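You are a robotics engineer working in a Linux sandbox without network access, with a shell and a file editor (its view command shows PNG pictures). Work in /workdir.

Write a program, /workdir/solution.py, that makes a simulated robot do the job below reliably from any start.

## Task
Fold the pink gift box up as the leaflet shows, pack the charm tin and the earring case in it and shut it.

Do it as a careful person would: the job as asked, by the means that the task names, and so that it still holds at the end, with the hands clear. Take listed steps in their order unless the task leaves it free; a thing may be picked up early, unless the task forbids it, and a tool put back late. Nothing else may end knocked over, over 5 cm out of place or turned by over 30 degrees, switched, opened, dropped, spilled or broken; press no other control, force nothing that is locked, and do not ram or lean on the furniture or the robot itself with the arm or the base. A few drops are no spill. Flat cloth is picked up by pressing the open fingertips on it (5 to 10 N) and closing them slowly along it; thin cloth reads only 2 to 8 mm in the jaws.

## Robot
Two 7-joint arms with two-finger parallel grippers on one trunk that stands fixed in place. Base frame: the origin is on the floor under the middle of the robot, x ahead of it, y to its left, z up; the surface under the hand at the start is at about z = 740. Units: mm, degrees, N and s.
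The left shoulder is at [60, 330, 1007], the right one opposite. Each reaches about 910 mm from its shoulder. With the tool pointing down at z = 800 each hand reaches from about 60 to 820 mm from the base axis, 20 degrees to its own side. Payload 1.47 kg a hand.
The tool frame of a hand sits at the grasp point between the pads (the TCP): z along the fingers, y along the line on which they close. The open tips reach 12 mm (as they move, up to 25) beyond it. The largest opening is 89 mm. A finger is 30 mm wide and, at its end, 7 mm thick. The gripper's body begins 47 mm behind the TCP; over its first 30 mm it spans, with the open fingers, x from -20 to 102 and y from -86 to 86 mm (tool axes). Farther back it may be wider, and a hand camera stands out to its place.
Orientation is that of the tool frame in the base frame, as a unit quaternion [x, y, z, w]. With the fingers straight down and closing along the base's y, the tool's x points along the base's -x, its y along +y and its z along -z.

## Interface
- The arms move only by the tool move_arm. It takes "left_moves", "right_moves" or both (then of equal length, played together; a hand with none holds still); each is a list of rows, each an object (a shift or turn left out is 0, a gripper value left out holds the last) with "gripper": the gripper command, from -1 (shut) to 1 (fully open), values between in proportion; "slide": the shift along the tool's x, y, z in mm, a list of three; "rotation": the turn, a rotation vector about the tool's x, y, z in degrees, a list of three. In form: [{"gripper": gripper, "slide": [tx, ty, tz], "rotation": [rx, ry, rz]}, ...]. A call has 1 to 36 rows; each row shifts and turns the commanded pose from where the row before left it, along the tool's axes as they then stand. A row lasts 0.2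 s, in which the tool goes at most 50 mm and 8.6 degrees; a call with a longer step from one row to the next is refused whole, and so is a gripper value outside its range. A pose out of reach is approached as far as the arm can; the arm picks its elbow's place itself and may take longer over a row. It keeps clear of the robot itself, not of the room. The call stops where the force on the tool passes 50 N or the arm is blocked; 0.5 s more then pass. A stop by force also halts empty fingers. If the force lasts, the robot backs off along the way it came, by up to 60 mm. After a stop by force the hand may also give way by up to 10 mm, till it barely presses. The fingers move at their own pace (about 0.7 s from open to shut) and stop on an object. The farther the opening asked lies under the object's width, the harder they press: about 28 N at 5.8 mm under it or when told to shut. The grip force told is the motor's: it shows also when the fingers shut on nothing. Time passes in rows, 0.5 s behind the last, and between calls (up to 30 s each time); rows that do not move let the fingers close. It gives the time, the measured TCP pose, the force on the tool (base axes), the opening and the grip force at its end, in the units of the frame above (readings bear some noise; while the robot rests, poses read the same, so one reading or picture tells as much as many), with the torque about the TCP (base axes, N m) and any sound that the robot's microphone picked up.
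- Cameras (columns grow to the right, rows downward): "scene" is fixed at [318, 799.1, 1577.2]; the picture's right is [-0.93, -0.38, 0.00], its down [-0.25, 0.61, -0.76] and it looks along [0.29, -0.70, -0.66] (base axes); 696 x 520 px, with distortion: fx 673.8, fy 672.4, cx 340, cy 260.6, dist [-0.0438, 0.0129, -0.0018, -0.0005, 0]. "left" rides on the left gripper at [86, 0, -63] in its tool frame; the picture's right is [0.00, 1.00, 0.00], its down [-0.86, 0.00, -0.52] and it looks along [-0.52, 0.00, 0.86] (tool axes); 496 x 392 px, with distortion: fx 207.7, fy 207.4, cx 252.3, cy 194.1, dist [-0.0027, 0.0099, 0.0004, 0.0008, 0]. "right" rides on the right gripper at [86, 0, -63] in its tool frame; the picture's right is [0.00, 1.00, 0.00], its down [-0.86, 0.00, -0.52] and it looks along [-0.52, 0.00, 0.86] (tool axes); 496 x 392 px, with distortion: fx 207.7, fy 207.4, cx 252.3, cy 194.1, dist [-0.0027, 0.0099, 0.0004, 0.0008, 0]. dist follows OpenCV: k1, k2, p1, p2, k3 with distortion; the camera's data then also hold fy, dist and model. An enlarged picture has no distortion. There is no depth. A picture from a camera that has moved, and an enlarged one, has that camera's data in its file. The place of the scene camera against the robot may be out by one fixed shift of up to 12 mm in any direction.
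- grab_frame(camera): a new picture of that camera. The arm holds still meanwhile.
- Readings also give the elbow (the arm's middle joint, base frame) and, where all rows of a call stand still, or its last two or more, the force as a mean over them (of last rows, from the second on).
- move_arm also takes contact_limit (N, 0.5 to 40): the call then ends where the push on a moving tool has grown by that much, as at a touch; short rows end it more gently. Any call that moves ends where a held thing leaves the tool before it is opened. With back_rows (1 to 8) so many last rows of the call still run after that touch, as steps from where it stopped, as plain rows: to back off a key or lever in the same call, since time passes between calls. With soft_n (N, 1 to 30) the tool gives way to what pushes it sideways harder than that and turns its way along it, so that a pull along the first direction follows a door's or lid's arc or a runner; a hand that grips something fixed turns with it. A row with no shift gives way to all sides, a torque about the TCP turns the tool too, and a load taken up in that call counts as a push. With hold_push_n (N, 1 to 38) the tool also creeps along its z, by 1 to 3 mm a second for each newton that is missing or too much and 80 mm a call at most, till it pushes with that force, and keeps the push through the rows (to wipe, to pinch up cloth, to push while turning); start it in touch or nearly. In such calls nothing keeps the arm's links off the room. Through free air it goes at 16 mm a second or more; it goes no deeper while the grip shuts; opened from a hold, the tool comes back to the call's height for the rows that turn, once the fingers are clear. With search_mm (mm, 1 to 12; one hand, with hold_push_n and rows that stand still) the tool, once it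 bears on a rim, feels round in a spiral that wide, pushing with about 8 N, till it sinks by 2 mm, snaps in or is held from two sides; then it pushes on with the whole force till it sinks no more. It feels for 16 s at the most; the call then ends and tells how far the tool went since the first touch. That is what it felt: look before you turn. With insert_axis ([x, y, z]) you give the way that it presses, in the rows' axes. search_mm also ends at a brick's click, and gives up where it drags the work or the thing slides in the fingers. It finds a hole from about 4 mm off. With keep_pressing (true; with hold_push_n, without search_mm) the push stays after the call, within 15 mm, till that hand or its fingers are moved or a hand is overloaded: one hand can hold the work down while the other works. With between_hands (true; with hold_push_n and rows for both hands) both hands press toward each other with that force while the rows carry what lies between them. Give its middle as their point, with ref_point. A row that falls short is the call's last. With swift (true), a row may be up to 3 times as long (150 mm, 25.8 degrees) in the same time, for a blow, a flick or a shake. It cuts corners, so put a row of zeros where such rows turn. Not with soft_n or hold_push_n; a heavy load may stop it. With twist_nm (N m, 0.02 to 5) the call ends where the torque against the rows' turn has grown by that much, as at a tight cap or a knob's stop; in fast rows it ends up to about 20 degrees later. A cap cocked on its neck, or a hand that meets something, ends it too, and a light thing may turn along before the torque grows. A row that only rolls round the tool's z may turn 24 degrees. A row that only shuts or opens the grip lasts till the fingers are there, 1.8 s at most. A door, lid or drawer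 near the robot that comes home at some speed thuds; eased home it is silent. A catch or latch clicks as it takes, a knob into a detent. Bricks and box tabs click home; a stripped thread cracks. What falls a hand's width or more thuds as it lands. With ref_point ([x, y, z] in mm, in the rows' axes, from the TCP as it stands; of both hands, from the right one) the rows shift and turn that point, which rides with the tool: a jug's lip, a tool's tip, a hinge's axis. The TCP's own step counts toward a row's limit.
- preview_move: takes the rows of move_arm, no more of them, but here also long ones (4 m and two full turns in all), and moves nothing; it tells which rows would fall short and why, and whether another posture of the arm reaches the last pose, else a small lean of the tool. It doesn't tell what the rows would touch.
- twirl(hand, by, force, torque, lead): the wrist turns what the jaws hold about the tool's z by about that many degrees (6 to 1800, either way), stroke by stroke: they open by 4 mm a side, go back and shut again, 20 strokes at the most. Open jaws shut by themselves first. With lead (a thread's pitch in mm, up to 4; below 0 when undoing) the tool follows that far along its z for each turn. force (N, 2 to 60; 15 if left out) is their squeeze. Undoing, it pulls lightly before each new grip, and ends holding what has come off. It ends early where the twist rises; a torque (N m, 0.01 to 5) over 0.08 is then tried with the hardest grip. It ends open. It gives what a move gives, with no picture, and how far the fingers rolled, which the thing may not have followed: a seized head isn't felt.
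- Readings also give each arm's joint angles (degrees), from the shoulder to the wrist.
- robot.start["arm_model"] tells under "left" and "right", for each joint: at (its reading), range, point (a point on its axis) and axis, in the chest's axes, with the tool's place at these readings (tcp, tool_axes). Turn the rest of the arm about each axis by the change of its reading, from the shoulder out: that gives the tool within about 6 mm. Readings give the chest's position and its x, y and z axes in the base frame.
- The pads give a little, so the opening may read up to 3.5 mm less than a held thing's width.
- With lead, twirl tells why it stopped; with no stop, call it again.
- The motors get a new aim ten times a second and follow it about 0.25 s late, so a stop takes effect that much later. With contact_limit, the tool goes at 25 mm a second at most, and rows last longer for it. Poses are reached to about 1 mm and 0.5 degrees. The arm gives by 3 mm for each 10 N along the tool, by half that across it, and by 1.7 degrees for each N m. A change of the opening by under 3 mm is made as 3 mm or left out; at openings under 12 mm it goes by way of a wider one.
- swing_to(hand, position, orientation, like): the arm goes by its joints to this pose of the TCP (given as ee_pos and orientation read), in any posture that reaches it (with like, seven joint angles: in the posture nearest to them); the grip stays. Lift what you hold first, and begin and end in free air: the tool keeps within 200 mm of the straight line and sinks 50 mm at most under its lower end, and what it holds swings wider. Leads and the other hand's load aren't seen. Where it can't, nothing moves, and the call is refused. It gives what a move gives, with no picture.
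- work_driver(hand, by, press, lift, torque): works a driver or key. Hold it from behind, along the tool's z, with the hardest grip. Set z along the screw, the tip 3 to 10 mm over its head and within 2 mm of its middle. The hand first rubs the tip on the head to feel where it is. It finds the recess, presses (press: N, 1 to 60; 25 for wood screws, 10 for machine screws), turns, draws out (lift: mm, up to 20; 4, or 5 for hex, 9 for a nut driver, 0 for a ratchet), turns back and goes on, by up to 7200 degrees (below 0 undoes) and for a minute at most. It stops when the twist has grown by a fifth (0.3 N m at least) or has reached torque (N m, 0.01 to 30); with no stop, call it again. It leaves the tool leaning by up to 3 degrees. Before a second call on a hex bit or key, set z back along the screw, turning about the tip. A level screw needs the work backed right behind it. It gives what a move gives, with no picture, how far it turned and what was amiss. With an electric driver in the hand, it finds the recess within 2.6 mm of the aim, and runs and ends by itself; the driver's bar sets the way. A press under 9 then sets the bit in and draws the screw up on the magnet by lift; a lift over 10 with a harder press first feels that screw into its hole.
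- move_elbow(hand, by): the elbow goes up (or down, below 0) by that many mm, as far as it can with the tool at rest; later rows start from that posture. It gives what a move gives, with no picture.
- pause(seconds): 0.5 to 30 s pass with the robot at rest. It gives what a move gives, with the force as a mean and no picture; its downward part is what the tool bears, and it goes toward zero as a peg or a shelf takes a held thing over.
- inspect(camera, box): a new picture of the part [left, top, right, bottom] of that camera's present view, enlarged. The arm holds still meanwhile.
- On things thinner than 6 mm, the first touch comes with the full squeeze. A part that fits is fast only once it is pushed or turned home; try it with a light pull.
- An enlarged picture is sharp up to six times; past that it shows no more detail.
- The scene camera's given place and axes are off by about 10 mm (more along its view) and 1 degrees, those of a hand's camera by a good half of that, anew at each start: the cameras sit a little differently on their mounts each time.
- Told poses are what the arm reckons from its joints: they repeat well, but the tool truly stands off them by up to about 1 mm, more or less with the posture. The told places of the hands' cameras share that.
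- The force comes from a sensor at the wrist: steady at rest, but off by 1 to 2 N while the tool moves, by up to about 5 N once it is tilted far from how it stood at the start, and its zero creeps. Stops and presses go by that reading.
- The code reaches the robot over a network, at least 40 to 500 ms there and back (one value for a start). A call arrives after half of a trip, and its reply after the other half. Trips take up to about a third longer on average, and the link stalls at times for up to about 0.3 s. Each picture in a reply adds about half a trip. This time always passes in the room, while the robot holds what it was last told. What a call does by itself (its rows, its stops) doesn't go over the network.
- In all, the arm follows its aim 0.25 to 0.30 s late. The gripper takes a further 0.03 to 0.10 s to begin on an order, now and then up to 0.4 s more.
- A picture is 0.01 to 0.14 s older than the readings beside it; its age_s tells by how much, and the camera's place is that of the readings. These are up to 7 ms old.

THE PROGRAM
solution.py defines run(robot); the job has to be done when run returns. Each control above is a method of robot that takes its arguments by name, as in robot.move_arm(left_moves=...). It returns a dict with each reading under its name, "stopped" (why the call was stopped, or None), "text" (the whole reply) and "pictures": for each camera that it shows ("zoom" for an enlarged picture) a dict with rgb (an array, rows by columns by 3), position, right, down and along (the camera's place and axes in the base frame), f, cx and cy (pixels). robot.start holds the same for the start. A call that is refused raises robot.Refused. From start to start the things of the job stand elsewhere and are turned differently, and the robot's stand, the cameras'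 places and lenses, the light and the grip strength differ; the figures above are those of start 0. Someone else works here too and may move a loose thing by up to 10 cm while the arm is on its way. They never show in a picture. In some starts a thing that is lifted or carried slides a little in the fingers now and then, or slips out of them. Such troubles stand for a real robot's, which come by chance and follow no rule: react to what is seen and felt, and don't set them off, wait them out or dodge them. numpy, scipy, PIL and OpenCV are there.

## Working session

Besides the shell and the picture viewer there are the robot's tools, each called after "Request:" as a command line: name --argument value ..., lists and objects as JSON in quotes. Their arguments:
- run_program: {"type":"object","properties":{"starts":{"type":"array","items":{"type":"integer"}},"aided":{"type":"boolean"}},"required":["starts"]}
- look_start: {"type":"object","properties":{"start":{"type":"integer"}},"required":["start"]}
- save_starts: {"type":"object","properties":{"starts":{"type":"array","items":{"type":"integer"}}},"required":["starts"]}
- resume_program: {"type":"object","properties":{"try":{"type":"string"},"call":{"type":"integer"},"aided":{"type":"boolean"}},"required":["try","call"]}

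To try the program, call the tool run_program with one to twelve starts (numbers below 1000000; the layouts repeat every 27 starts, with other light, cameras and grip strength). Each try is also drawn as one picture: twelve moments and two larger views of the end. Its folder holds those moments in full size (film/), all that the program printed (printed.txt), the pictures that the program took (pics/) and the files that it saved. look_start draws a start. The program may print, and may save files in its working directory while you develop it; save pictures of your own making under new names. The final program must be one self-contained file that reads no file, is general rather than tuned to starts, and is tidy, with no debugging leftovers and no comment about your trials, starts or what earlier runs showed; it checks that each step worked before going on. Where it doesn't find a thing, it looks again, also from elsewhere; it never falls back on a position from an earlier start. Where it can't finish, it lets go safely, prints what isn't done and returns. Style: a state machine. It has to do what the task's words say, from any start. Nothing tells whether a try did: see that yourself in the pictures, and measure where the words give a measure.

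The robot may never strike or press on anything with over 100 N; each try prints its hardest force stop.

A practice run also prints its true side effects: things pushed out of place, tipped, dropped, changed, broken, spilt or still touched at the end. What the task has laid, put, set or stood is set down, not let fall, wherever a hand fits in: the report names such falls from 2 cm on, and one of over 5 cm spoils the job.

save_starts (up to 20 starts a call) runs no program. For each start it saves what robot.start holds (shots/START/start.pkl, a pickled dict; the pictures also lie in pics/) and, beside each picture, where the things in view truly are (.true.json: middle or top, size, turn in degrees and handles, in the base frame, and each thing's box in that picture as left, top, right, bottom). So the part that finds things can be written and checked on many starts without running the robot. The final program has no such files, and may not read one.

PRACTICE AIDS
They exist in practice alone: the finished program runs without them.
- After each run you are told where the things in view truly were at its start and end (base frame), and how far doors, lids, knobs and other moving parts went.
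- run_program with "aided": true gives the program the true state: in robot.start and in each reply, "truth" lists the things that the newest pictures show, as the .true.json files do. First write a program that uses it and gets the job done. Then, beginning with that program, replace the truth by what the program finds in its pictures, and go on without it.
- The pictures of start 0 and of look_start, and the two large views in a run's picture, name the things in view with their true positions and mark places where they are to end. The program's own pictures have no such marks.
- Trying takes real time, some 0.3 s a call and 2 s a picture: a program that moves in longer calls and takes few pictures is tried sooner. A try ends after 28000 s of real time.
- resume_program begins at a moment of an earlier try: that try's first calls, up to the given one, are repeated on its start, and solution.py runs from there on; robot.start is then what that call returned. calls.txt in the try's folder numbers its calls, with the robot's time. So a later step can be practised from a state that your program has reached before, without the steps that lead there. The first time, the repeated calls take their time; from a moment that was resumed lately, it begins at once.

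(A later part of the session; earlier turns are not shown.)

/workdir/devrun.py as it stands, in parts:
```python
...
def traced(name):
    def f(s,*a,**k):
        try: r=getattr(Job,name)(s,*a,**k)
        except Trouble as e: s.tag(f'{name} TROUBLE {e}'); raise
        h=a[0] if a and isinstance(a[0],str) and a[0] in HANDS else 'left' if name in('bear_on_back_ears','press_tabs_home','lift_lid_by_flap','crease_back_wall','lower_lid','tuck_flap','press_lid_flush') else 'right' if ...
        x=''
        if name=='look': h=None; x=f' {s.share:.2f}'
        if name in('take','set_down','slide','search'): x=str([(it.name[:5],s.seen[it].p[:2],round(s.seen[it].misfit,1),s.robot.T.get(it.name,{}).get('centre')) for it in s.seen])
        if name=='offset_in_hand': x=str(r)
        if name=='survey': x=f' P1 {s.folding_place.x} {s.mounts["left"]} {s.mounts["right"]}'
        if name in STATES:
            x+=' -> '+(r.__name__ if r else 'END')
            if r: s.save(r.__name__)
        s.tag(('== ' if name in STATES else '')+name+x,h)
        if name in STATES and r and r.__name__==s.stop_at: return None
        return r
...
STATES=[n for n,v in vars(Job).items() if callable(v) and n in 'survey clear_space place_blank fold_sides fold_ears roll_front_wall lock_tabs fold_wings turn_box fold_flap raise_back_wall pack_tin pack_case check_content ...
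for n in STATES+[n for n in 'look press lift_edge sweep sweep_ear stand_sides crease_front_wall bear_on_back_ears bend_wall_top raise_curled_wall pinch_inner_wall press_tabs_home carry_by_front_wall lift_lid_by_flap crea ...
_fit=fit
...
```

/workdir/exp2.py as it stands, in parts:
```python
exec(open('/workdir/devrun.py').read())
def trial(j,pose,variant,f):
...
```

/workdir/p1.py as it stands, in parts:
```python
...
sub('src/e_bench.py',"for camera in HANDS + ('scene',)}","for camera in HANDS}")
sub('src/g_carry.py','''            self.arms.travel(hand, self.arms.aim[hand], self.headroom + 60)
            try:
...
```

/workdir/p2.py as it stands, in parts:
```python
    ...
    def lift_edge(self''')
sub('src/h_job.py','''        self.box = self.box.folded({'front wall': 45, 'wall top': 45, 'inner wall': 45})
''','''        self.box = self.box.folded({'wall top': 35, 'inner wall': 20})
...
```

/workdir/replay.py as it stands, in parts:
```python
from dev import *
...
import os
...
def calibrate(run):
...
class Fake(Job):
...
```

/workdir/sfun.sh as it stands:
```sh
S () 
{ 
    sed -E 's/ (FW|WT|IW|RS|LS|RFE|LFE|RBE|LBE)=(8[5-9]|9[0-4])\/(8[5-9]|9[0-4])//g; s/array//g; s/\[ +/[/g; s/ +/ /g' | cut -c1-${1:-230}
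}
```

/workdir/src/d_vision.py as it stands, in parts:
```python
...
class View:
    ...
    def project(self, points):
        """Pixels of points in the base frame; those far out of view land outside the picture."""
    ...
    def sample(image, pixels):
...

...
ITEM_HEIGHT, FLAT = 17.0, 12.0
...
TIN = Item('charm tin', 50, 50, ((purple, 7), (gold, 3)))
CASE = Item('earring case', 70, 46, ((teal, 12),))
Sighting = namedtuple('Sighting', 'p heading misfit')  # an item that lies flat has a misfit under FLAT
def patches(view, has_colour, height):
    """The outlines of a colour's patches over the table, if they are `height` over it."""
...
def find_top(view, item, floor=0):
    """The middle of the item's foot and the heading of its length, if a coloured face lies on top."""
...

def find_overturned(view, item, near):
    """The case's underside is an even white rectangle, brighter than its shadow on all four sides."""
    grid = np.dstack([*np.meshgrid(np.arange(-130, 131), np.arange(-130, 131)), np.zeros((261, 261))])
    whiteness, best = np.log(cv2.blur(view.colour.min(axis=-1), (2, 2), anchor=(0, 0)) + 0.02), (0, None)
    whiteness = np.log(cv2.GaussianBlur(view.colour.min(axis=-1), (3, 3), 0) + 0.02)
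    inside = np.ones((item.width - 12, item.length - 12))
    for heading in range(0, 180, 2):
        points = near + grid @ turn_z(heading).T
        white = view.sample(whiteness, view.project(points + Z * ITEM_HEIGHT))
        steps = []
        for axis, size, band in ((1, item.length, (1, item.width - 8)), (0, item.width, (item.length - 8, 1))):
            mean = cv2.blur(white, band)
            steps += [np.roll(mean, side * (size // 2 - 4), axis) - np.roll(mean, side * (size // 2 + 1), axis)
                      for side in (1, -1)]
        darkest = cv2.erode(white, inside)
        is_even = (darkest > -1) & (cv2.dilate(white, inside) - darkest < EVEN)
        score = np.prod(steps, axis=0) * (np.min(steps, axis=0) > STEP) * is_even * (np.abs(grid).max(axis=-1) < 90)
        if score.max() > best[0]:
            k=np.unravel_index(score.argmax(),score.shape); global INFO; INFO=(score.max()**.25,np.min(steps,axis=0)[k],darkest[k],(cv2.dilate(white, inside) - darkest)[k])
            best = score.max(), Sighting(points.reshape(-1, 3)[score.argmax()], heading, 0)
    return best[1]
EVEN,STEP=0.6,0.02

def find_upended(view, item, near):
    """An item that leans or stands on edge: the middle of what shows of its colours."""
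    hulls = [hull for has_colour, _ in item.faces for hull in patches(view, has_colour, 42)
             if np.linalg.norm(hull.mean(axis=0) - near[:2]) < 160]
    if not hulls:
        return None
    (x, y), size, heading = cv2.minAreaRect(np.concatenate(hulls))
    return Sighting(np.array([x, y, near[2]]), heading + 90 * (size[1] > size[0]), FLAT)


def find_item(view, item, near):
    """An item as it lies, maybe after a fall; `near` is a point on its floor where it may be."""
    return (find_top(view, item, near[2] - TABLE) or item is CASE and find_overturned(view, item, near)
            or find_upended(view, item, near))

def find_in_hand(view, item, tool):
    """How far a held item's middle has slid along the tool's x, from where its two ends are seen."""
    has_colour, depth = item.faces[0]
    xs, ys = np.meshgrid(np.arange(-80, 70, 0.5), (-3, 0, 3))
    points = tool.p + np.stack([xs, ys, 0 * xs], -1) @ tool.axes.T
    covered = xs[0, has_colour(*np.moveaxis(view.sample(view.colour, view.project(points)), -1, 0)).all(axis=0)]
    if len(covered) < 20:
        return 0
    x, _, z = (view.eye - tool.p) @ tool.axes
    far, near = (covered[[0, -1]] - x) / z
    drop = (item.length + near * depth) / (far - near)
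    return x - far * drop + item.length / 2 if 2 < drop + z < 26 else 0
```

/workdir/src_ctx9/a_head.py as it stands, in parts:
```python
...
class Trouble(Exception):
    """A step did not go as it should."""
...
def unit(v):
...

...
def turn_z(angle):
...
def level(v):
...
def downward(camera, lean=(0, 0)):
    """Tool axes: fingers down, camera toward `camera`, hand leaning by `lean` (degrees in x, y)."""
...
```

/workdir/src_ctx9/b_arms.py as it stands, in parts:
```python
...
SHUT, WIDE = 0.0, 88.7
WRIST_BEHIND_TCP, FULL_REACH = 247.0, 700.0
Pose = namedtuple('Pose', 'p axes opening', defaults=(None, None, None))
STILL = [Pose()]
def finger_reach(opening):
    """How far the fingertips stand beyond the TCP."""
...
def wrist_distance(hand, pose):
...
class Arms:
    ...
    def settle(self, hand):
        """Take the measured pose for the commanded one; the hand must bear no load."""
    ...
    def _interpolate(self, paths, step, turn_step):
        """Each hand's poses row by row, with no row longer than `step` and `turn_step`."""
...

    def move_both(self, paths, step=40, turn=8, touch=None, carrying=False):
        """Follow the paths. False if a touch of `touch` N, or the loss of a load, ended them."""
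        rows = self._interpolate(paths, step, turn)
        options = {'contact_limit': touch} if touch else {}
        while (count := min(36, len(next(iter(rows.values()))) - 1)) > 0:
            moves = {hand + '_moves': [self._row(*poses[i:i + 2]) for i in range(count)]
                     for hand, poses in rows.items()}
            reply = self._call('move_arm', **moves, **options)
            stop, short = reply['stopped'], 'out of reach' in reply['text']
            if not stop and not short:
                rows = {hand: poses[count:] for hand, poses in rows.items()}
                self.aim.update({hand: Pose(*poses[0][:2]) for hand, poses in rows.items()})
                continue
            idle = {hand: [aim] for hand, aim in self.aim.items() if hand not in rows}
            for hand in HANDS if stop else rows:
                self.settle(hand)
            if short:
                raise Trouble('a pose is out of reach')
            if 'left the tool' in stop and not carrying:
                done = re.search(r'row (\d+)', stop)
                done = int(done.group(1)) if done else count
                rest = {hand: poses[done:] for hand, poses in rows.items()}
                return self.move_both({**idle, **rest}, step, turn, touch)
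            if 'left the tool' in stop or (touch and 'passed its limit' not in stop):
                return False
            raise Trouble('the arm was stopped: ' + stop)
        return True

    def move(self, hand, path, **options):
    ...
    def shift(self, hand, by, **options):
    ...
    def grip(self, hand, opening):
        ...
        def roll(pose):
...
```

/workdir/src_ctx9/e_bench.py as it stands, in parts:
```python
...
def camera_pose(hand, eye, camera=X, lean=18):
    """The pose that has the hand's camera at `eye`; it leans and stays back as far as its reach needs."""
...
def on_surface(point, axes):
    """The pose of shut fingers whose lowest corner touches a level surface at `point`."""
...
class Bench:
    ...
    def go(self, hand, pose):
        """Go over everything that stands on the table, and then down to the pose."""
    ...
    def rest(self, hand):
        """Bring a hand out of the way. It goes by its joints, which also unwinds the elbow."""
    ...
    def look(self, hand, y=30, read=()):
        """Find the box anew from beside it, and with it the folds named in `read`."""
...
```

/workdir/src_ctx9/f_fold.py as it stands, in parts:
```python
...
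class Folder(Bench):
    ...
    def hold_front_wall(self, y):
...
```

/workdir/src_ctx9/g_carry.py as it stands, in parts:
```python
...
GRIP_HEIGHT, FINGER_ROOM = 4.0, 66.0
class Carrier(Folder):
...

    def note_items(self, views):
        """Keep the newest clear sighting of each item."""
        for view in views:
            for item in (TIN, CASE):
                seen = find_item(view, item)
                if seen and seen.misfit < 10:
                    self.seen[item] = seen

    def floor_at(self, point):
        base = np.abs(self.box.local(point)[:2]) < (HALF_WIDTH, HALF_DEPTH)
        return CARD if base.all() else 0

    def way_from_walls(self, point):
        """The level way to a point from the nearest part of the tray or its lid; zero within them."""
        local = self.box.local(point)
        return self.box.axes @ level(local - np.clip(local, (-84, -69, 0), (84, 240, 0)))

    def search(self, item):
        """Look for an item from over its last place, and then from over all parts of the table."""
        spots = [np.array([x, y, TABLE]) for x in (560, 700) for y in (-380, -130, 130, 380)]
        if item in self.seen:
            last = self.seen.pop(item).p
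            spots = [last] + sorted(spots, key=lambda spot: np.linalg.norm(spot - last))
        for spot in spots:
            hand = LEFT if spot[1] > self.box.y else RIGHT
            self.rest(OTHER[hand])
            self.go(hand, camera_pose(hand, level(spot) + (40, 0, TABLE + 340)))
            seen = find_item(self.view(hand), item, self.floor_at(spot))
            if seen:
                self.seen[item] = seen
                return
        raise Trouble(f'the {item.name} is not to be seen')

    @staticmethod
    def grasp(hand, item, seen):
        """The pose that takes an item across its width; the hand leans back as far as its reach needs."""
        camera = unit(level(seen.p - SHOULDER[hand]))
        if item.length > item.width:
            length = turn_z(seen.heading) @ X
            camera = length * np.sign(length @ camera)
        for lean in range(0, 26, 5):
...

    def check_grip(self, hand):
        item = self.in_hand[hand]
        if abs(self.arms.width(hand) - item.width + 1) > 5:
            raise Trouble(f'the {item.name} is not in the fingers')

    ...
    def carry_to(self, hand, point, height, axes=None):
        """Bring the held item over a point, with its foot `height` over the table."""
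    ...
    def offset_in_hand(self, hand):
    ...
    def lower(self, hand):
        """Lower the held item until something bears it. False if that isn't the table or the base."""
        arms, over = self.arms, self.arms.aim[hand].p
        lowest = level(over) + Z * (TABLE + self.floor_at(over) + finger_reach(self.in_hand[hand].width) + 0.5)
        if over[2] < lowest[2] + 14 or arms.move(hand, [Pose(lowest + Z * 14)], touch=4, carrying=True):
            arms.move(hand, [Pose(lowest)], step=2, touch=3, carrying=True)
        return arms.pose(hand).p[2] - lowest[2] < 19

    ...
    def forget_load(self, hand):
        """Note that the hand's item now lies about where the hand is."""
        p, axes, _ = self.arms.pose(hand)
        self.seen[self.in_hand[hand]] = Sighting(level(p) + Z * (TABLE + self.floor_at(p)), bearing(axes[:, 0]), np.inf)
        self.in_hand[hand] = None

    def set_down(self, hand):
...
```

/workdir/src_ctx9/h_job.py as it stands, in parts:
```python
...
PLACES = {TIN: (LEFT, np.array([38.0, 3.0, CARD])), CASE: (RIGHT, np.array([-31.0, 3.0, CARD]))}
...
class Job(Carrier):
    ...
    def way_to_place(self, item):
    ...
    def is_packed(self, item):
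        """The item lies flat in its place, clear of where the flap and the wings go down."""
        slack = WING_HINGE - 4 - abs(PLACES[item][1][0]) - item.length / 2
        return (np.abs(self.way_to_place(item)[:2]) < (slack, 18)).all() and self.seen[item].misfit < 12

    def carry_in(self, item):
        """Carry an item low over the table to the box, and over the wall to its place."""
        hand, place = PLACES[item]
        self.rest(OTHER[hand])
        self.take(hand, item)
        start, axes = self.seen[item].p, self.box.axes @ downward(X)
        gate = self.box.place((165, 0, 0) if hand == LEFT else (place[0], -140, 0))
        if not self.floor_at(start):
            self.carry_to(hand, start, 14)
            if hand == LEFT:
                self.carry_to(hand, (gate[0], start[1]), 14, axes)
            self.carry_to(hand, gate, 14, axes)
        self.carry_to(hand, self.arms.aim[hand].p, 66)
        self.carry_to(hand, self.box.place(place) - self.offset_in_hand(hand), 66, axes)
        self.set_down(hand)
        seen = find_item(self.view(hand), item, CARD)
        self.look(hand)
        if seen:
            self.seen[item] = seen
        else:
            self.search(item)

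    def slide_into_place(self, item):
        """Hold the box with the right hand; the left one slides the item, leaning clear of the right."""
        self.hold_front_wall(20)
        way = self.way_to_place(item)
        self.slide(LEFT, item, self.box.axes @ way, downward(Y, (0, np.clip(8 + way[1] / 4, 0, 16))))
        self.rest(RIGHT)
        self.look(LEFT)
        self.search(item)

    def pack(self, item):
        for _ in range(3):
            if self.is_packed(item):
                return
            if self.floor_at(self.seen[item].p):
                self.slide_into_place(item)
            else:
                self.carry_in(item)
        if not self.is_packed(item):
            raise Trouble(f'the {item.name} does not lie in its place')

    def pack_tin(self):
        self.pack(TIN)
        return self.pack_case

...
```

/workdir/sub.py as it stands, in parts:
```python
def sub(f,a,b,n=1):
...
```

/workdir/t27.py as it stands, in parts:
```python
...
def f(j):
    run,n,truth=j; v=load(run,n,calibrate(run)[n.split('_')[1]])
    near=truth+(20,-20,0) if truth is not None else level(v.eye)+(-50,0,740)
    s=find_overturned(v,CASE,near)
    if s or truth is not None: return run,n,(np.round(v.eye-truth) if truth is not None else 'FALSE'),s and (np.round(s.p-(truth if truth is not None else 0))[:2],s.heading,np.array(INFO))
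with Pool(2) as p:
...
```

```bash
cd /workdir; sed -i "s/np.array(INFO)/np.array(find_overturned.__globals__['INFO'])/" t27.py; time python t27.py | sed 's/array//g; s/  */ /g' | head -70
```

```text
073_start2 643_right [ 80. 27. 140.] (([ 2., -1.]), 0, ([ 0.7 , 0.08, -0.14, 0.27], dtype=float32))
073_start2 645_right [ 50. -18. 334.] (([ 0., -1.]), 0, ([ 0.67, 0.25, -0.13, 0.18], dtype=float32))
073_start2 647_right [122. 8. 333.] (([20., 69.]), 174, ([ 0.09, 0.05, -0.99, 0.47], dtype=float32))
073_start4 360_left [ 77. 166. 302.] (([-1., -0.]), 4, ([ 0.86, 0.48, -0.64, 0.45], dtype=float32))
073_start4 364_right [ 31. -36. 329.] (([-0., -0.]), 178, ([ 1.15, 0.72, -0.33, 0.3 ], dtype=float32))
073_start4 366_right [122. -88. 329.] (([-0., -0.]), 178, ([ 1.08, 0.69, -0.37, 0.3 ], dtype=float32))
073_start10 354_right [ 36. 38. 337.] (([0., 1.]), 2, ([ 0.56, 0.21, -0.09, 0.16], dtype=float32))
073_start10 356_right [122. 7. 337.] (([36., 68.]), 174, ([ 0.1 , 0.05, -0.95, 0.5 ], dtype=float32))
073_start5 653_right [ 83. 16. 153.] (([-93., -31.]), 44, ([ 0.17, 0.04, -0.2 , 0.41], dtype=float32))
073_start5 655_right [ 34. 7. 350.] (([24., 52.]), 152, ([ 0.11, 0.02, -0.94, 0.52], dtype=float32))
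073_start5 657_right [128. -16. 350.] (([22., 58.]), 144, ([ 0.09, 0.03, -0.98, 0.56], dtype=float32))
071_start291 007_left FALSE (([500., 254.]), 88, ([ 0.16, 0.02, -0.53, 0.59], dtype=float32))
071_start291 289_left FALSE (([387., 63.]), 166, ([ 0.14, 0.03, -0.68, 0.48], dtype=float32))
071_start291 242_left FALSE (([428., 260.]), 78, ([ 0.31, 0.07, -0.45, 0.42], dtype=float32))
071_start291 287_left FALSE (([509., 4.]), 38, ([ 0.19, 0.03, -0.92, 0.58], dtype=float32))
071_start291 315_left FALSE (([385., 55.]), 164, ([ 0.22, 0.09, -0.69, 0.52], dtype=float32))
071_start291 307_right FALSE (([494., 71.]), 156, ([ 0.06, 0.02, -0.99, 0.42], dtype=float32))
071_start291 258_left FALSE (([504., 180.]), 0, ([ 0.05, 0.03, -0.66, 0.18], dtype=float32))
071_start292 025_right FALSE (([ 593., -177.]), 122, ([ 0.06, 0.03, -0.45, 0.41], dtype=float32))
071_start292 264_right FALSE (([ 469., -165.]), 154, ([ 0.05, 0.02, -0.06, 0.08], dtype=float32))
071_start292 358_left FALSE (([572., -2.]), 68, ([ 0.15, 0.11, -0.57, 0.55], dtype=float32))
071_start292 344_left FALSE (([558., 87.]), 2, ([ 0.05, 0.02, -0.97, 0.22], dtype=float32))
071_start292 337_right FALSE (([528., -71.]), 0, ([ 0.13, 0.04, -0.98, 0.6 ], dtype=float32))
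071_start292 362_left FALSE (([573., -0.]), 70, ([ 0.15, 0.11, -0.58, 0.56], dtype=float32))
071_start292 315_left FALSE (([530., 8.]), 90, ([ 0.18, 0.04, -0.97, 0.6 ], dtype=float32))
065_start227 010_right FALSE (([ 513., -140.]), 26, ([ 0.13, 0.03, -0.76, 0.58], dtype=float32))
065_start227 259_left FALSE (([418., 248.]), 86, ([ 0.43, 0.14, -0.61, 0.59], dtype=float32))
065_start227 235_right FALSE (([528., -15.]), 48, ([ 0.05, 0.03, -0.83, 0.38], dtype=float32))
065_start227 308_right FALSE (([ 449., -242.]), 114, ([ 0.08, 0.02, -0.22, 0.27], dtype=float32))
065_start227 295_left FALSE (([487., -20.]), 0, ([ 0.18, 0.07, -0.9 , 0.58], dtype=float32))
065_start227 301_right FALSE (([ 558., -326.]), 112, ([ 0.15, 0.04, -0.41, 0.42], dtype=float32))
065_start225 010_right FALSE (([ 493., -136.]), 22, ([ 0.28, 0.07, -0.54, 0.6 ], dtype=float32))
065_start225 325_right FALSE (([ 513., -140.]), 16, ([ 0.1 , 0.02, -0.28, 0.39], dtype=float32))
065_start225 253_right FALSE (([474., -55.]), 172, ([ 0.08, 0.03, -0.94, 0.53], dtype=float32))
065_start225 312_left FALSE (([508., 11.]), 64, ([ 0.18, 0.02, -0.98, 0.51], dtype=float32))
065_start225 276_left FALSE (([419., 248.]), 84, ([ 0.37, 0.11, -0.72, 0.56], dtype=float32))
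065_start225 331_right FALSE (([506., 64.]), 92, ([ 0.12, 0.03, -0.88, 0.59], dtype=float32))
065_start232 017_left FALSE (([364., 213.]), 122, ([ 0.04, 0.02, -0.44, 0.52], dtype=float32))
065_start232 186_right FALSE (([491., -47.]), 94, ([ 0.11, 0.03, -0.98, 0.4 ], dtype=float32))
065_start232 255_right FALSE (([437., -51.]), 6, ([ 0.06, 0.03, -0.92, 0.34], dtype=float32))
065_start232 162_left FALSE (([476., 12.]), 36, ([ 0.03, 0.02, -0.89, 0.27], dtype=float32))
065_start232 177_right FALSE (([422., -52.]), 94, ([ 0.08, 0.02, -1. , 0.31], dtype=float32))
071_start273 285_left FALSE (([459., 429.]), 176, ([ 0.14, 0.06, -0.27, 0.37], dtype=float32))
071_start273 313_right FALSE (([ 441., -243.]), 108, ([ 0.16, 0.03, -0.15, 0.22], dtype=float32))
071_start273 320_right FALSE (([503., 71.]), 20, ([ 0.07, 0.03, -0.98, 0.54], dtype=float32))
071_start273 254_left FALSE (([424., 263.]), 88, ([ 0.28, 0.06, -0.25, 0.23], dtype=float32))
071_start273 346_left FALSE (([430., 69.]), 168, ([ 0.18, 0.02, -0.58, 0.47], dtype=float32))
071_start273 302_left FALSE (([523., 121.]), 132, ([ 0.02, 0.02, -0.96, 0.12], dtype=float32))
071_start273 293_left FALSE (([646., -86.]), 36, ([ 0.08, 0.02, -0.7 , 0.55], dtype=float32))
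065_start223 010_right FALSE (([ 512., -146.]), 178, ([ 0.22, 0.03, -0.23, 0.26], dtype=float32))
065_start223 328_left FALSE (([501., 12.]), 48, ([ 0.08, 0.02, -1. , 0.33], dtype=float32))
065_start223 297_left FALSE (([482., 194.]), 4, ([ 0.12, 0.02, -0.89, 0.4 ], dtype=float32))
065_start223 368_left FALSE (([555., -0.]), 70, ([ 0.14, 0.11, -0.63, 0.58], dtype=float32))
065_start223 326_left FALSE (([503., 12.]), 48, ([ 0.16, 0.02, -0.99, 0.54], dtype=float32))
065_start223 311_left FALSE (([582., 380.]), 64, ([ 0.1 , 0.02, -0.08, 0.13], dtype=float32))
065_start223 348_right FALSE (([ 414., -182.]), 168, ([ 0.09, 0.02, -0.62, 0.58], dtype=float32))
065_start223 267_right FALSE (([519., -56.]), 174, ([ 0.12, 0.03, -0.83, 0.52], dtype=float32))
065_start235 025_right FALSE (([ 492., -396.]), 76, ([ 0.08, 0.03, -0.55, 0.56], dtype=float32))
065_start235 010_right FALSE (([ 546., -217.]), 112, ([ 0.04, 0.03, -0.48, 0.07], dtype=float32))
065_start235 361_right FALSE (([505., 31.]), 90, ([ 0.16, 0.02, -0.79, 0.59], dtype=float32))
065_start235 326_left FALSE (([555., 435.]), 12, ([0.2 , 0.04, 0.02, 0.08], dtype=float32))
065_start235 347_right FALSE (([ 634., -437.]), 66, ([ 0.04, 0.02, -0.07, 0.05], dtype=float32))
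065_start235 296_left FALSE (([425., 259.]), 86, ([ 0.34, 0.08, -0.56, 0.45], dtype=float32))
065_start235 341_left FALSE (([513., 5.]), 88, ([ 0.26, 0.08, -0.98, 0.53], dtype=float32))
065_start235 354_right FALSE (([ 443., -246.]), 110, ([ 0.14, 0.03, -0.12, 0.22], dtype=float32))
065_start235 290_right FALSE (([ 436., -161.]), 120, ([ 0.09, 0.02, -0.27, 0.27], dtype=float32))
071_start276 281_left FALSE (([509., 193.]), 0, ([ 0.06, 0.02, -0.83, 0.32], dtype=float32))
071_start276 332_right FALSE (([ 417., -181.]), 158, ([ 0.11, 0.02, -0.59, 0.58], dtype=float32))
071_start276 274_left FALSE (([409., 227.]), 82, ([ 0.49, 0.09, -0.47, 0.33], dtype=float32))
071_start276 312_left FALSE (([484., 135.]), 44, ([ 0.08, 0.02, -0.99, 0.22], dtype=float32))Exception ignored on flushing sys.stdout:
BrokenPipeError: [Errno 32] Broken pipe

real	2m41.516s
user	4m21.237s
sys	0m51.671s
```

```bash
cd /workdir; . ./sfun.sh; sed -n '/== pack_tin/,$p' logs/100.txt | sed -E 's/\| true.*//' | S 220 | head -20; awk '$1>=262 && $1<=290' jl/100.txt | cut -c1-120; head -12 logs/091.txt | sed -E 's/\| true.*//' | S 220; sed -n '/== raise_back/,$p' logs/092.txt | sed -E 's/\| true.*//' | S 220 | grep -v "^[0-9]* \(look\|press\)"
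```

```text
262 == pack_tin -> pack_case 
267 !! right hand out of reach, approached as far as the arm can: row 18 (row 18: joint 7 at its end (1 is at the shoulder); sh
267 take TROUBLE a pose is out of reach 
267 pack_case TROUBLE a pose is out of reach 
272 look 0.93 
272 recover 
279 take[('charm', ([546.6, -20. ]), 5.0, [547.0, -19.0, 751.0]), ('earri', ([504.5, -335.4]), 4.2, [504.0, -333.0, 749.0])] r[-1.1 -312.6 3. ] F[0.2 -0.4 0.5] oF[0.3 -0.2 -0.8] w45.1 
283 offset_in_hand[-6.1 0. -0. ] r[-31.6 -141. 68.2] F[0.2 -0.7 -0.2] oF[0.1 -0.3 -0.8] w45.1 
284 !! DROP earring case (-31, -62)
288 stop stopped in row 2 (right hand): the force on the tool changed
290 set_down[('charm', ([546.6, -20. ]), 5.0, [547.0, -19.0, 751.0]), ('earri', ([479.7, -20.7]), inf, [476.0, -20.0, 751.0])] r[-25.3 2.5 92.1] F[0.1 -0.7 0.2] oF[0.3 -0.3 -0.9] w68.3 
293 look 0.96 
293 == pack_case -> check_contents 
297 search[('earri', ([473. , -21.6]), 4.6, [476.0, -20.0, 751.0]), ('charm', ([547.4, -19.2]), 0.9, [547.0, -19.0, 751.0])] 
299 search[('charm', ([547.4, -19.2]), 0.9, [547.0, -19.0, 751.0]), ('earri', ([476.1, -21.1]), 2.5, [476.0, -20.0, 751.0])] 
299 == check_contents -> shut_lid 
304 press r[-1.9 -73.3 49.3] F[-4.6 -1.3 23.4] oF[0.5 -0.3 -0.8] w0.0 
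305 look 0.91 
308 lower_lid l[-2. 45.2 62.9] F[1.4 1.2 0.1] oF[-3.5 -1.6 22.4] w65.1 
314 tuck_flap l[-1.1 45.5 105.3] F[0.9 -0.3 -0.6] oF[0.2 -0.4 0.3] w62.4 
263 l 37 -13 -8 121 -12 57 34 | 51 346 1304 | rest<carry_in<pack
264 l -7 -20 -0 125 0 75 -8 | 7 324 1300 | rest<carry_in<pack
265 r -13 8 12 133 -3 38 92 | 154 -340 1289 | go<pick_up<take
267 r 77 85 -94 127 83 90 175 | 178 -58 1037 | pick_up<take<carry_in
268 r 75 84 -104 124 76 98 175 | 183 -63 1053 | withdraw<let_go<recover
269 r 64 76 -126 103 65 120 175 | 221 -102 1109 | rest<let_go<recover
270 r -7 -20 -0 125 0 75 -8 | 8 -324 1300 | rest<let_go<recover
271 l 1 -9 26 134 -7 38 32 | 61 307 1304 | go<look<find_box
273 l 2 -14 23 121 -3 56 27 | 33 310 1303 | rest<carry_in<pack
274 l -7 -20 -0 125 -0 75 -8 | 7 324 1300 | rest<carry_in<pack
275 r 5 8 -5 134 1 38 -91 | 154 -327 1289 | go<pick_up<take
277 r 22 13 -22 134 8 35 84 | 172 -306 1282 | pick_up<take<carry_in
278 r 20 18 -20 134 11 30 82 | 193 -300 1272 | pick_up<take<carry_in
279 r 20 18 -20 134 11 30 82 | 193 -300 1272 | pick_up<take<carry_in
280 r 21 15 -21 134 10 32 83 | 183 -303 1277 | carry<carry_to<carry_in
281 r 23 15 -1 134 0 31 22 | 175 -282 1277 | carry<carry_to<carry_in
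282 r 23 7 -1 133 -0 40 22 | 143 -296 1291 | carry<carry_to<carry_in
284 r 28 13 2 125 -1 42 32 | 163 -272 1280 | carry<carry_to<carry_in
285 r 28 13 2 125 -1 42 32 | 162 -272 1280 | carry_in<pack<pack_case
286 r 28 13 2 125 -1 42 32 | 162 -272 1280 | carry_in<pack<pack_case
287 r 33 20 4 115 -2 45 38 | 183 -246 1265 | carry<carry_to<carry_in
288 r 35 25 2 116 -2 38 38 | 201 -230 1249 | lower<set_down<carry_in
289 r 35 25 2 116 -2 38 38 | 201 -230 1249 | release<set_down<carry_in
290 r 34 18 2 115 -1 48 38 | 174 -250 1270 | release<set_down<carry_in
0 /workdir/runs/073_start11 Sun Dec 27 22:34:43 2026
26 == survey P1 492.0 [0.7 -0.1 -0.2 3.9 3.3 -1.5] [0.3 0.4 0.4 -6.1 -1.8 -11.1] -> clear_space 
31 take[('charm', ([558. , 308.4]), 3.4, [560.0, 312.0, 749.0]), ('earri', ([579.2, -216.4]), 1.7, [579.0, -214.0, 748.0])] l[-258.5 82.9 3.6] F[-0.1 0.1 0.3] oF[-0.3 -0.2 0.5] w49.9 
35 stop stopped in row 7 (left hand): the force on the tool changed 
37 set_down[('charm', ([563.9, 382.6]), inf, [567.0, 384.0, 748.0]), ('earri', ([579.2, -216.4]), 1.7, [579.0, -214.0, 748.0])] l[-325.5 110.5 78.3] F[-0.1 0. -0. ] oF[-0. -0.1 0.4] w73.0 
43 stop stopped in row 1 (right hand): the force on the tool changed
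43 take TROUBLE a finger came down on the earring case 
43 clear_space TROUBLE a finger came down on the earring case 
48 look 0.98 
48 recover 
55 take[('charm', ([563.9, 382.6]), inf, [567.0, 384.0, 748.0]), ('earri', ([608.7, -280.1]), 4.0, [609.0, -280.0, 749.0])] r[321.2 -41.1 4.6] F[0.2 0.2 0.3] oF[-0.1 0. -0.3] w45.1 
59 stop stopped in row 7 (right hand): the force on the tool changed
260 == raise_back_wall -> pack_tin 
269 take[('charm', ([727.7, 331.3]), 4.0, [728.0, 332.0, 748.0]), ('earri', ([663.6, -267.2]), 9.6, [666.0, -266.0, 748.0])] l[220.7 354.1 2.6] F[0.4 0.4 -0.3] oF[-0.6 0.4 0. ] w49.3 
274 offset_in_hand[-1.5 0. 0. ] l[164.3 -0.2 68.1] F[0.4 0.1 -0.4] oF[-0.8 0.1 0.1] w49.3 
275 !! DROP charm tin (115, 3)
277 pack_tin TROUBLE the charm tin is not in the fingers 
284 search[('earri', ([663.6, -267.2]), 9.6, [666.0, -266.0, 748.0]), ('charm', ([614.8, -18.8]), 2.9, [615.0, -18.0, 748.0])] 
284 recover 
292 slide[('earri', ([663.6, -267.2]), 9.6, [666.0, -266.0, 748.0]), ('charm', ([667.8, -18. ]), inf, [666.0, -18.0, 748.0])] l[159.9 5.6 62.4] F[0.4 0.5 0. ] oF[-0.8 0.3 0.1] w0.0 
297 take[('earri', ([663.6, -267.2]), 9.6, [666.0, -266.0, 748.0]), ('charm', ([665.5, -17.7]), 2.9, [666.0, -19.0, 749.0])] l[158.2 5.2 3.4] F[0.4 0.3 0. ] oF[-0.8 0.3 0.3] w50.0 
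302 offset_in_hand[-1.3 0. 0. ] l[163.8 -0.8 69. ] F[-0. 0.3 -0.7] oF[-0.8 0.4 0.4] w50.0 
303 !! DROP charm tin (48, 3)
305 pack_tin TROUBLE the charm tin is not in the fingers 
312 search[('earri', ([663.6, -267.2]), 9.6, [666.0, -266.0, 748.0]), ('charm', ([554.7, -19.3]), 1.3, [555.0, -20.0, 751.0])] 
312 recover 
326 slide[('earri', ([663.6, -267.2]), 9.6, [666.0, -266.0, 748.0]), ('charm', ([543.8, -20.1]), inf, [542.0, -19.0, 752.0])] l[35.7 3.8 67.4] F[0.1 0.2 0. ] oF[-3.2 -0.2 22.3] w0.0 
332 search[('earri', ([663.6, -267.2]), 9.6, [666.0, -266.0, 748.0]), ('charm', ([541.9, -18.3]), 1.8, [542.0, -19.0, 751.0])] 
332 slide_into_place 
332 == pack_tin -> pack_case 
339 take[('earri', ([666.5, -267.5]), 3.1, [667.0, -267.0, 749.0]), ('charm', ([541.9, -18.3]), 1.8, [542.0, -19.0, 751.0])] r[162.2 -245.8 3.5] F[-0.7 0.5 0.5] oF[0.5 0.2 -0.2] w45.2 
343 offset_in_hand[-0.7 0. -0. ] r[-30.6 -140.2 68.8] F[-0.9 0.6 -0.1] oF[0.3 0.3 -0.1] w45.2 
344 !! DROP earring case (-31, -120)
346 pack_case TROUBLE the earring case is not in the fingers 
355 search[('charm', ([541.9, -18.3]), 1.8, [542.0, -19.0, 751.0]), ('earri', ([476.4, -142.1]), 3.9, [477.0, -143.0, 748.0])] 
355 recover 
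362 slide[('charm', ([541.9, -18.3]), 1.8, [542.0, -19.0, 751.0]), ('earri', ([475.7, -169.1]), inf, [478.0, -169.0, 748.0])] r[-30.1 -146.9 64.7] F[-1.3 0.4 0.3] oF[0.5 0.4 -0.3] w0.0 
367 take[('charm', ([541.9, -18.3]), 1.8, [542.0, -19.0, 751.0]), ('earri', ([476.2, -168.4]), 4.3, [477.0, -168.0, 749.0])] r[-29.1 -146.1 3.6] F[-1.3 0.7 0.6] oF[0.4 0.5 -0.2] w45.2 
371 offset_in_hand[-0. -0. -0.] r[-30.7 -139.9 70.1] F[-1.2 0.4 -0.4] oF[0.6 0.3 -0.2] w45.2 
372 !! DROP earring case (-31, -20)
374 pack_case TROUBLE the earring case is not in the fingers 
383 search[('charm', ([541.9, -18.3]), 1.8, [542.0, -19.0, 751.0]), ('earri', ([474.9, -41.7]), 1.3, [476.0, -42.0, 751.0])] 
383 recover 
394 slide[('charm', ([541.9, -18.3]), 1.8, [543.0, -19.0, 751.0]), ('earri', ([475. , -19.1]), inf, [478.0, -37.0, 751.0])] l[-33.2 4.1 69.5] F[0.5 0.5 0.1] oF[-5. 0.2 23. ] w0.0 
400 search[('charm', ([541.9, -18.3]), 1.8, [543.0, -19.0, 751.0]), ('earri', ([476.9, -37.7]), 1.7, [478.0, -37.0, 751.0])] 
400 slide_into_place 
411 slide[('charm', ([541.9, -18.3]), 1.8, [543.0, -19.0, 752.0]), ('earri', ([475.8, -19.5]), inf, [477.0, -25.0, 752.0])] l[-32.5 4.1 68.9] F[0.3 0.5 0.1] oF[-5. 0.5 22.6] w0.0 
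417 search[('charm', ([541.9, -18.3]), 1.8, [543.0, -19.0, 751.0]), ('earri', ([476.8, -25.1]), 1.7, [477.0, -25.0, 751.0])] 
417 slide_into_place 
417 == pack_case -> check_contents 
419 search[('earri', ([476.8, -25.1]), 1.7, [477.0, -25.0, 751.0]), ('charm', ([542.6, -18.7]), 0.9, [543.0, -19.0, 751.0])] 
423 search[('charm', ([542.6, -18.7]), 0.9, [543.0, -19.0, 751.0]), ('earri', ([476.1, -25. ]), 0.9, [477.0, -25.0, 751.0])] 
423 == check_contents -> shut_lid 
432 lower_lid l[-0.3 44.7 61.3] F[0.4 2.1 1.2] oF[-4.2 0.2 21.2] w64.9 
435 stop stopped in row 3 (left hand): the held thing left the tool; 
439 tuck_flap l[-0.4 44.6 104.8] F[0.4 0.4 0. ] oF[-1.3 1.1 0.4] w61.9 
449 == shut_lid -> END 
449 end t=1030 Sun Dec 27 23:05:08 2026 
```

```bash
cd /workdir; awk '$1>=37 && $1<=44' jl/091.txt | cut -c1-100; python - <<'E'
from sub import sub
s=open('src/d_vision.py').read()
a=s.index('def find_overturned'); b=s.index('def find_in_hand')
s=s[:a]+'''def find_overturned(view, item, near):
    """The case's underside is a white rectangle, brighter than its shadow on all four sides."""
    grid = np.dstack([*np.meshgrid(np.arange(-130, 131), np.arange(-130, 131)), np.zeros((261, 261))])
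    in_range = np.abs(grid).max(axis=-1) < min(90, (view.eye[2] - TABLE) / 4)
    whiteness, best = np.log(cv2.GaussianBlur(view.colour.min(axis=-1), (3, 3), 0) + 0.02), (0.025, None)
    for heading in range(0, 180, 2):
        points = near + grid @ turn_z(heading).T
        pixels, steps = view.project(points + Z * ITEM_HEIGHT), []
        for axis, size, band in ((1, item.length, (1, item.width - 8)), (0, item.width, (item.length - 8, 1))):
            mean = cv2.blur(view.sample(whiteness, pixels), band)
            steps += [np.roll(mean, side * (size // 2 - 4), axis) - np.roll(mean, side * (size // 2 + 1), axis)
                      for side in (1, -1)]
        is_plain = cv2.blur(view.sample(view.evidence, pixels), (item.length - 12, item.width - 12)) < -0.95
        score = np.prod(steps, axis=0) * (np.min(steps, axis=0) > 0.05) * is_plain * in_range
        if score.max() > best[0]:
            best = score.max(), Sighting(points.reshape(-1, 3)[score.argmax()], heading, 0)
    return best[1]


def find_upended(view, item, near):
    """An item that leans or stands on edge: the middle of what shows of its colours."""
    hulls = [hull for has_colour, _ in item.faces for hull in patches(view, has_colour, 42)
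             if np.linalg.norm(hull.mean(axis=0) - near[:2]) < 130]
    if not hulls:
        return None
    (x, y), size, heading = cv2.minAreaRect(np.concatenate(hulls))
    return Sighting(np.array([x, y, near[2]]), heading + 90 * (size[1] > size[0]), FLAT)


def find_item(view, item, near):
    """An item in whatever way it lies; `near` is a point on the floor where it may be."""
    return (find_top(view, item, near[2] - TABLE) or (item is CASE and find_overturned(view, item, near))
            or find_upended(view, item, near))


'''+s[b:]
open('src/d_vision.py','w').write(s)

s=open('src/g_carry.py').read()
a=s.index('    def note_items'); b=s.index('    def check_grip')
s=s[:a]+'''    def note_items(self, views):
        """Keep the newest clear sighting of each item."""
        for view, item in product(views, (TIN, CASE)):
            seen = find_top(view, item)
            if seen and seen.misfit < 10:
                self.seen[item] = seen

    def floor_at(self, point):
        base = np.abs(self.box.local(point)[:2]) < (HALF_WIDTH, HALF_DEPTH)
        return CARD if base.all() else 0

    def on_floor(self, point):
        return level(point) + Z * (TABLE + self.floor_at(point))

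    def way_from_walls(self, point):
        """The level way to a point from the nearest part of the tray or its lid; zero within them."""
        local = self.box.local(point)
        return self.box.axes @ level(local - np.clip(local, (-84, -69, 0), (84, 240, 0)))

    def is_by_wall(self, point):
        return self.locked and 0 < np.linalg.norm(self.way_from_walls(point)) < FINGER_ROOM

    def look_down(self, item, spot):
        hand = LEFT if spot[1] > self.box.y else RIGHT
        self.rest(OTHER[hand])
        self.go(hand, camera_pose(hand, level(spot) + (40, 0, TABLE + 340)))
        return find_item(self.view(hand), item, self.on_floor(spot))

    def search(self, item):
        """Look for an item from over its last place, and then from over all parts of the table."""
        spots = [np.array([x, y, TABLE]) for x in (500, 600, 700) for y in (-360, -180, 0, 180, 360)]
        if item in self.seen:
            last = self.seen[item].p
            spots = [last] + sorted(spots, key=lambda spot: np.linalg.norm(spot - last))
        for spot in spots:
            seen = self.look_down(item, spot)
            if seen and seen.misfit > 8 and np.linalg.norm(seen.p - spot) > 20:
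                seen = self.look_down(item, seen.p)
            if seen:
                self.seen[item] = seen._replace(p=self.on_floor(seen.p))
                return
        raise Trouble(f'the {item.name} is not to be seen')

    @staticmethod
    def grasp(hand, item, seen, camera):
        """The pose that takes an item across its width; the hand leans back as far as its reach needs."""
        camera = unit(level(camera))
        if item.length > item.width:
            length = turn_z(seen.heading) @ X
            camera = length if length @ camera > 0 else -length
        for lean in range(0, 26, 5):
            height = GRIP_HEIGHT + finger_reach(item.width) + lean / 10
            pose = Pose(seen.p + Z * height, downward(camera, -camera * lean), item.width + 22)
            if wrist_distance(hand, pose) < FULL_REACH:
                break
        return pose

    def take(self, hand, item):
        """Take an item with upright fingers; one that lies too far for that is first brought nearer."""
        self.pick_up(hand, item)
        if self.arms.aim[hand].axes[2, 2] > -0.999:
            way = np.linspace(self.seen[item].p, SHOULDER[hand] + X * 600)
            self.move_over(hand, next(p for p in way if np.linalg.norm(level(p - SHOULDER[hand])) < FULL_REACH - 30))
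            self.pick_up(hand, item)

    def move_over(self, hand, point):
        """Carry the held item low over the table to a point, and set it down there."""
        self.carry_to(hand, self.arms.aim[hand].p, 14)
        self.carry_to(hand, point, 14)
        self.set_down(hand)

    def stroke(self, hand, item, start, by, lean=0):
        """Stroke an item with the fingertips: that slides it, and lays it flat if it leans or stands on edge."""
        arms, (x, y, _) = self.arms, np.abs(by @ self.box.axes)
        top = on_surface(start + Z * ITEM_HEIGHT, self.box.axes @ downward(X if x > y else OUTWARD[hand], (0, lean)))
        self.go(hand, top._replace(p=top.p + Z * 65))
        arms.move(hand, [Pose(top.p - Z * 4)], step=5, touch=2)
        arms.move(hand, [Pose(arms.aim[hand].p + by)], step=2, push=6)
        arms.shift(hand, Z * 60, step=15)
        arms.settle(hand)
        self.seen[item] = self.seen[item]._replace(p=self.seen[item].p + by, misfit=np.inf)

    def stroke_clear(self, hand, item):
        """Stroke an item away from a wall, till the fingers have room; elsewhere, across its length."""
        seen = self.seen[item]
        if self.is_by_wall(seen.p):
            gap = self.way_from_walls(seen.p)
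            wall, away = seen.p - gap, unit(gap)
            self.stroke(hand, item, wall + away * max(20, gap @ away), away * (FINGER_ROOM + 12) - gap)
        else:
            away = turn_z(seen.heading) @ Y
            self.stroke(hand, item, seen.p, away * np.copysign(35, away @ (seen.p - self.box.origin)))
        self.search(item)

    def hover_over(self, hand, item):
        """Bring the open hand over an item that lies flat and free, and see it from there."""
        for _ in range(8):
            expected = self.seen[item]
            if not self.is_by_wall(expected.p):
                grasp = self.grasp(hand, item, expected, expected.p - SHOULDER[hand])
                self.go(hand, grasp._replace(p=grasp.p + Z * 55))
                seen = find_item(self.view(hand), item, expected.p)
                if seen and seen.misfit < FLAT:
                    self.seen[item] = seen
                    if np.linalg.norm(seen.p - expected.p) < 12:
                        return
                    continue
                self.search(item)
            if self.is_by_wall(self.seen[item].p) or self.seen[item].misfit >= FLAT:
                self.stroke_clear(hand, item)
        raise Trouble(f'the {item.name} does not lie free to be taken')

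    def pick_up(self, hand, item):
        arms = self.arms
        self.hover_over(hand, item)
        grasp = self.grasp(hand, item, self.seen[item], arms.aim[hand].axes[:, 0])
        arms.move(hand, [grasp._replace(p=grasp.p + Z * 30)] + STILL)
        if not arms.move(hand, [grasp], touch=6):
            raise Trouble(f'a finger came down on the {item.name}')
        arms.grip(hand, SHUT)
        self.in_hand[hand] = item
        self.check_grip(hand)

'''+s[b:]
s=s.replace("Sighting(level(p) + Z * (TABLE + self.floor_at(p)), bearing","Sighting(self.on_floor(p), bearing")
s=s.replace("lowest = level(over) + Z * (TABLE + self.floor_at(over) + finger_reach(self.in_hand[hand].width) + 0.5)","lowest = self.on_floor(over) + Z * (finger_reach(self.in_hand[hand].width) + 0.5)")
open('src/g_carry.py','w').write(s)

sub('src/b_arms.py','''    def move_both(self, paths, step=40, turn=8, touch=None, carrying=False):
        """Follow the paths. False if a touch of `touch` N, or the loss of a load, ended them."""
        rows = self._interpolate(paths, step, turn)
        options = {'contact_limit': touch} if touch else {}
''','''    def move_both(self, paths, step=40, turn=8, touch=None, push=None, carrying=False):
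        """Follow the paths, keeping up a `push` if given. False if a `touch`, or the loss of a load, ended them."""
        rows = self._interpolate(paths, step, turn)
        options = {'contact_limit': touch} if touch else {'hold_push_n': push} if push else {}
''')
sub('src/b_arms.py',"return self.move_both({**idle, **rest}, step, turn, touch)","return self.move_both({**idle, **rest}, step, turn, touch, push)")
s=open('src/h_job.py').read()
a=s.index('    def carry_in'); b=s.index('    def pack_tin')
s=s[:a]+'''    def carry_in(self, item):
        """Carry an item low over the table to the box, and over the wall to its place."""
        hand, place = PLACES[item]
        self.rest(OTHER[hand])
        self.take(hand, item)
        start, axes = self.seen[item].p, self.box.axes @ downward(X)
        gate = self.box.place((165, 0, 0) if hand == LEFT else (place[0], -140, 0))
        self.carry_to(hand, start, 14)
        if hand == LEFT:
            self.carry_to(hand, (gate[0], start[1]), 14, axes)
        self.carry_to(hand, gate, 14, axes)
        self.carry_to(hand, gate, 66)
        self.carry_to(hand, self.box.place(place) - self.offset_in_hand(hand), 66, axes)
        self.set_down(hand)
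        self.seen[item] = find_top(self.view(hand), item, CARD) or self.seen[item]
        self.look(hand)
        if not self.is_packed(item):
            self.search(item)

    def stroke_into_place(self, item):
        """Hold the box with the right hand; the left one strokes the item, leaning clear of the right."""
        self.hold_front_wall(20)
        start = np.clip(self.box.local(self.seen[item].p), (-60, -37, CARD), (60, 42, CARD))
        self.stroke(LEFT, item, self.box.place(start), self.box.axes @ self.way_to_place(item), 8 - start[1] / 4)
        self.rest(RIGHT)
        self.look(LEFT)
        self.search(item)

    def pack(self, item):
        for _ in range(3):
            if self.is_packed(item):
                return
            if self.floor_at(self.seen[item].p):
                self.stroke_into_place(item)
            else:
                self.carry_in(item)
        if not self.is_packed(item):
            raise Trouble(f'the {item.name} does not lie in its place')

'''+s[b:]
s=s.replace("self.seen[item].misfit < 12","self.seen[item].misfit < FLAT")
open('src/h_job.py','w').write(s)
s=open('devrun.py').read().replace("'slide','search'","'stroke','search'").replace("slide slide_into_place","stroke stroke_into_place")
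open('devrun.py','w').write(s)
E
python t26.py | sed 's/array//; s/  */ /g' | grep -v None | awk '{printf "%s%s", $0, (NR%2?" | ":"\n")}'
```

```text
37 l -9 17 3 119 -2 44 -7 | 194 348 1272 | release<set_down<move_over
38 l -9 10 3 114 -1 56 -8 | 161 343 1287 | rest<clear_space<run
39 l -10 -20 2 125 0 75 -8 | 7 320 1300 | rest<clear_space<run
40 r 4 22 9 113 -5 44 -29 | 219 -311 1258 | go<pick_up<take
42 r 4 25 9 114 -6 41 -29 | 231 -309 1250 | pick_up<take<clear_space
43 r 5 28 8 114 -6 38 -28 | 242 -308 1242 | pick_up<take<clear_space
44 r 4 20 9 112 -4 48 -30 | 210 -311 1264 | withdraw<let_go<recover
073_start1 charm tin |  327_left [ 64. -37. 145.] (([1.7, 0.2]), 88, 6.4) 0.0
 334_left [-132. 153. 293.] (([-0.5, 1. ]), 147, 4.1) 0.0 | 073_start6 charm tin
 328_left [ 72. -36. 149.] (([2. , 0.1]), 106, 5.6) 0.0 |  335_left [-118. 153. 298.] (([-0.2, 1.3]), 144, 3.9) 0.0
073_start3 charm tin |  304_left [-45. 154. 308.] (([2.2, 8.2]), 89, 12.0) 0.0
 306_left [ 30. 3. 348.] (([4.3, 0. ]), 90, 12.0) 0.0 |  310_right [ 3. -115. 341.] (([ 1.1, -5.8]), 91, 12.0) 0.0
 314_left [ 3. 154. 345.] (([5.1, 7.9]), 90, 12.0) 0.0 |  318_right [ 144. -114. 340.] (([ 7.1, -7. ]), 105, 12.0) 0.0
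 323_left [142. 152. 346.] (([5.9, 8. ]), 85, 12.0) 0.0 |  327_right [ 5. -365. 342.] (([ 0.7, -33.8]), 91, 12.0) 0.0
 329_right [ 145. -366. 341.] (([ 6.7, -18.8]), 107, 12.0) 0.0 |  335_left [143. 403. 347.] (([10.7, 34.8]), 71, 12.0) 0.0
073_start7 charm tin |  330_left [-17. 154. 297.] (([3. , 6.5]), 94, 12.0) 0.0
 332_left [ 50. 2. 337.] (([-0.7, 0.6]), 90, 12.0) 0.0 |  337_right [ 27. -113. 340.] (([-0.4, -4.5]), 96, 12.0) 0.0
 341_left [ 28. 152. 338.] (([1. , 5.8]), 90, 12.0) 0.0 |  345_right [ 167. -114. 340.] (([-3.5, -2.7]), 92, 12.0) 0.0
 349_left [167. 151. 337.] (([-3.4, 4.1]), 90, 12.0) 0.0 |  353_right [ 24. -363. 341.] (([ 0.7, -25.1]), 92, 12.0) 0.0
 355_right [ 165. -362. 341.] (([ -3.2, -11.5]), 91, 12.0) 0.0 | 073_start2 earring case
 641_right [ 263. -242. 333.] (([-1., 0.]), 0, 0) 0.7 |  643_right [ 80. 27. 140.] (([ 2., -1.]), 0, 0) 0.7
 645_right [ 50. -18. 334.] (([ 0., -1.]), 0, 0) 0.7 |  651_right [ 122. -243. 334.] (([-1., 0.]), 0, 0) 0.7
073_start4 earring case |  360_left [ 77. 166. 302.] (([-1.4, -0.4]), 4, 0) 0.7
 364_right [ 31. -36. 329.] (([-0.3, -0.3]), 178, 0) 0.7 |  366_right [122. -88. 329.] (([-0.3, -0.3]), 178, 0) 0.7
 370_left [125. 166. 342.] (([-1. , 0.3]), 174, 0) 0.7 |  375_right [263. -90. 329.] (([-0.7, -0.5]), 176, 0) 0.7
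 379_left [266. 167. 343.] (([-1.7, 0.3]), 2, 0) 0.7 |  389_left [126. 417. 342.] (([11.1, 59.5]), 179, 12.0) 0.7
 391_left [266. 416. 342.] (([-2.1, 2.3]), 14, 0) 0.7 | 073_start4 charm tin
 327_left [ 10. 142. 303.] (([-15.9, 2.4]), 138, 4.0) 0.0 |  340_left [ 39. 1. 341.] (([-0. , 0.2]), 91, 3.4) 0.0
 352_right [ 9. -139. 146.] (([ -1. , -40.2]), 157, 12.0) 0.0 |  364_right [-36. -54. 329.] (([1. , 0.8]), 91, 4.5) 0.0
 366_right [ 55. -106. 329.] (([ 2.7, -20.1]), 173, 12.0) 0.0 |  370_left [ 58. 148. 342.] (([-0.1, -0.8]), 39, 0.7) 0.0
 375_right [ 196. -108. 329.] (([16.9, -8.8]), 154, 12.0) 0.0 |  379_left [199. 149. 343.] (([-3.5, -0. ]), 90, 5.3) 0.0
 389_left [ 59. 399. 342.] (([ 0.6, 46. ]), 15, 12.0) 0.0 |  391_left [199. 398. 342.] (([-2.1, -3.5]), 1, 6.6) 0.0
073_start10 earring case |  354_right [ 36. 38. 337.] (([0.2, 1.3]), 2, 0) 0.7
 367_right [ 122. -243. 336.] (([1., 2.]), 0, 0) 0.5 |  375_right [ 263. -244. 335.] (([2.2, 2.4]), 2, 0) 0.6
073_start5 earring case |  647_left [127. 243. 334.] (([ 2.2, -5.4]), 12, 12.0) 0.6
 651_right [ 127. -264. 350.] (([ 3. , -17.4]), 5, 12.0) 0.5 |  653_right [ 83. 16. 153.] (([ 5.7, -2.9]), 6, 12.0) 0.7
 655_right [ 34. 7. 350.] (([ 0.5, -3.7]), 5, 12.0) 0.7 |  657_right [128. -16. 350.] (([15.8, -3.1]), 5, 12.0) 0.7
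```

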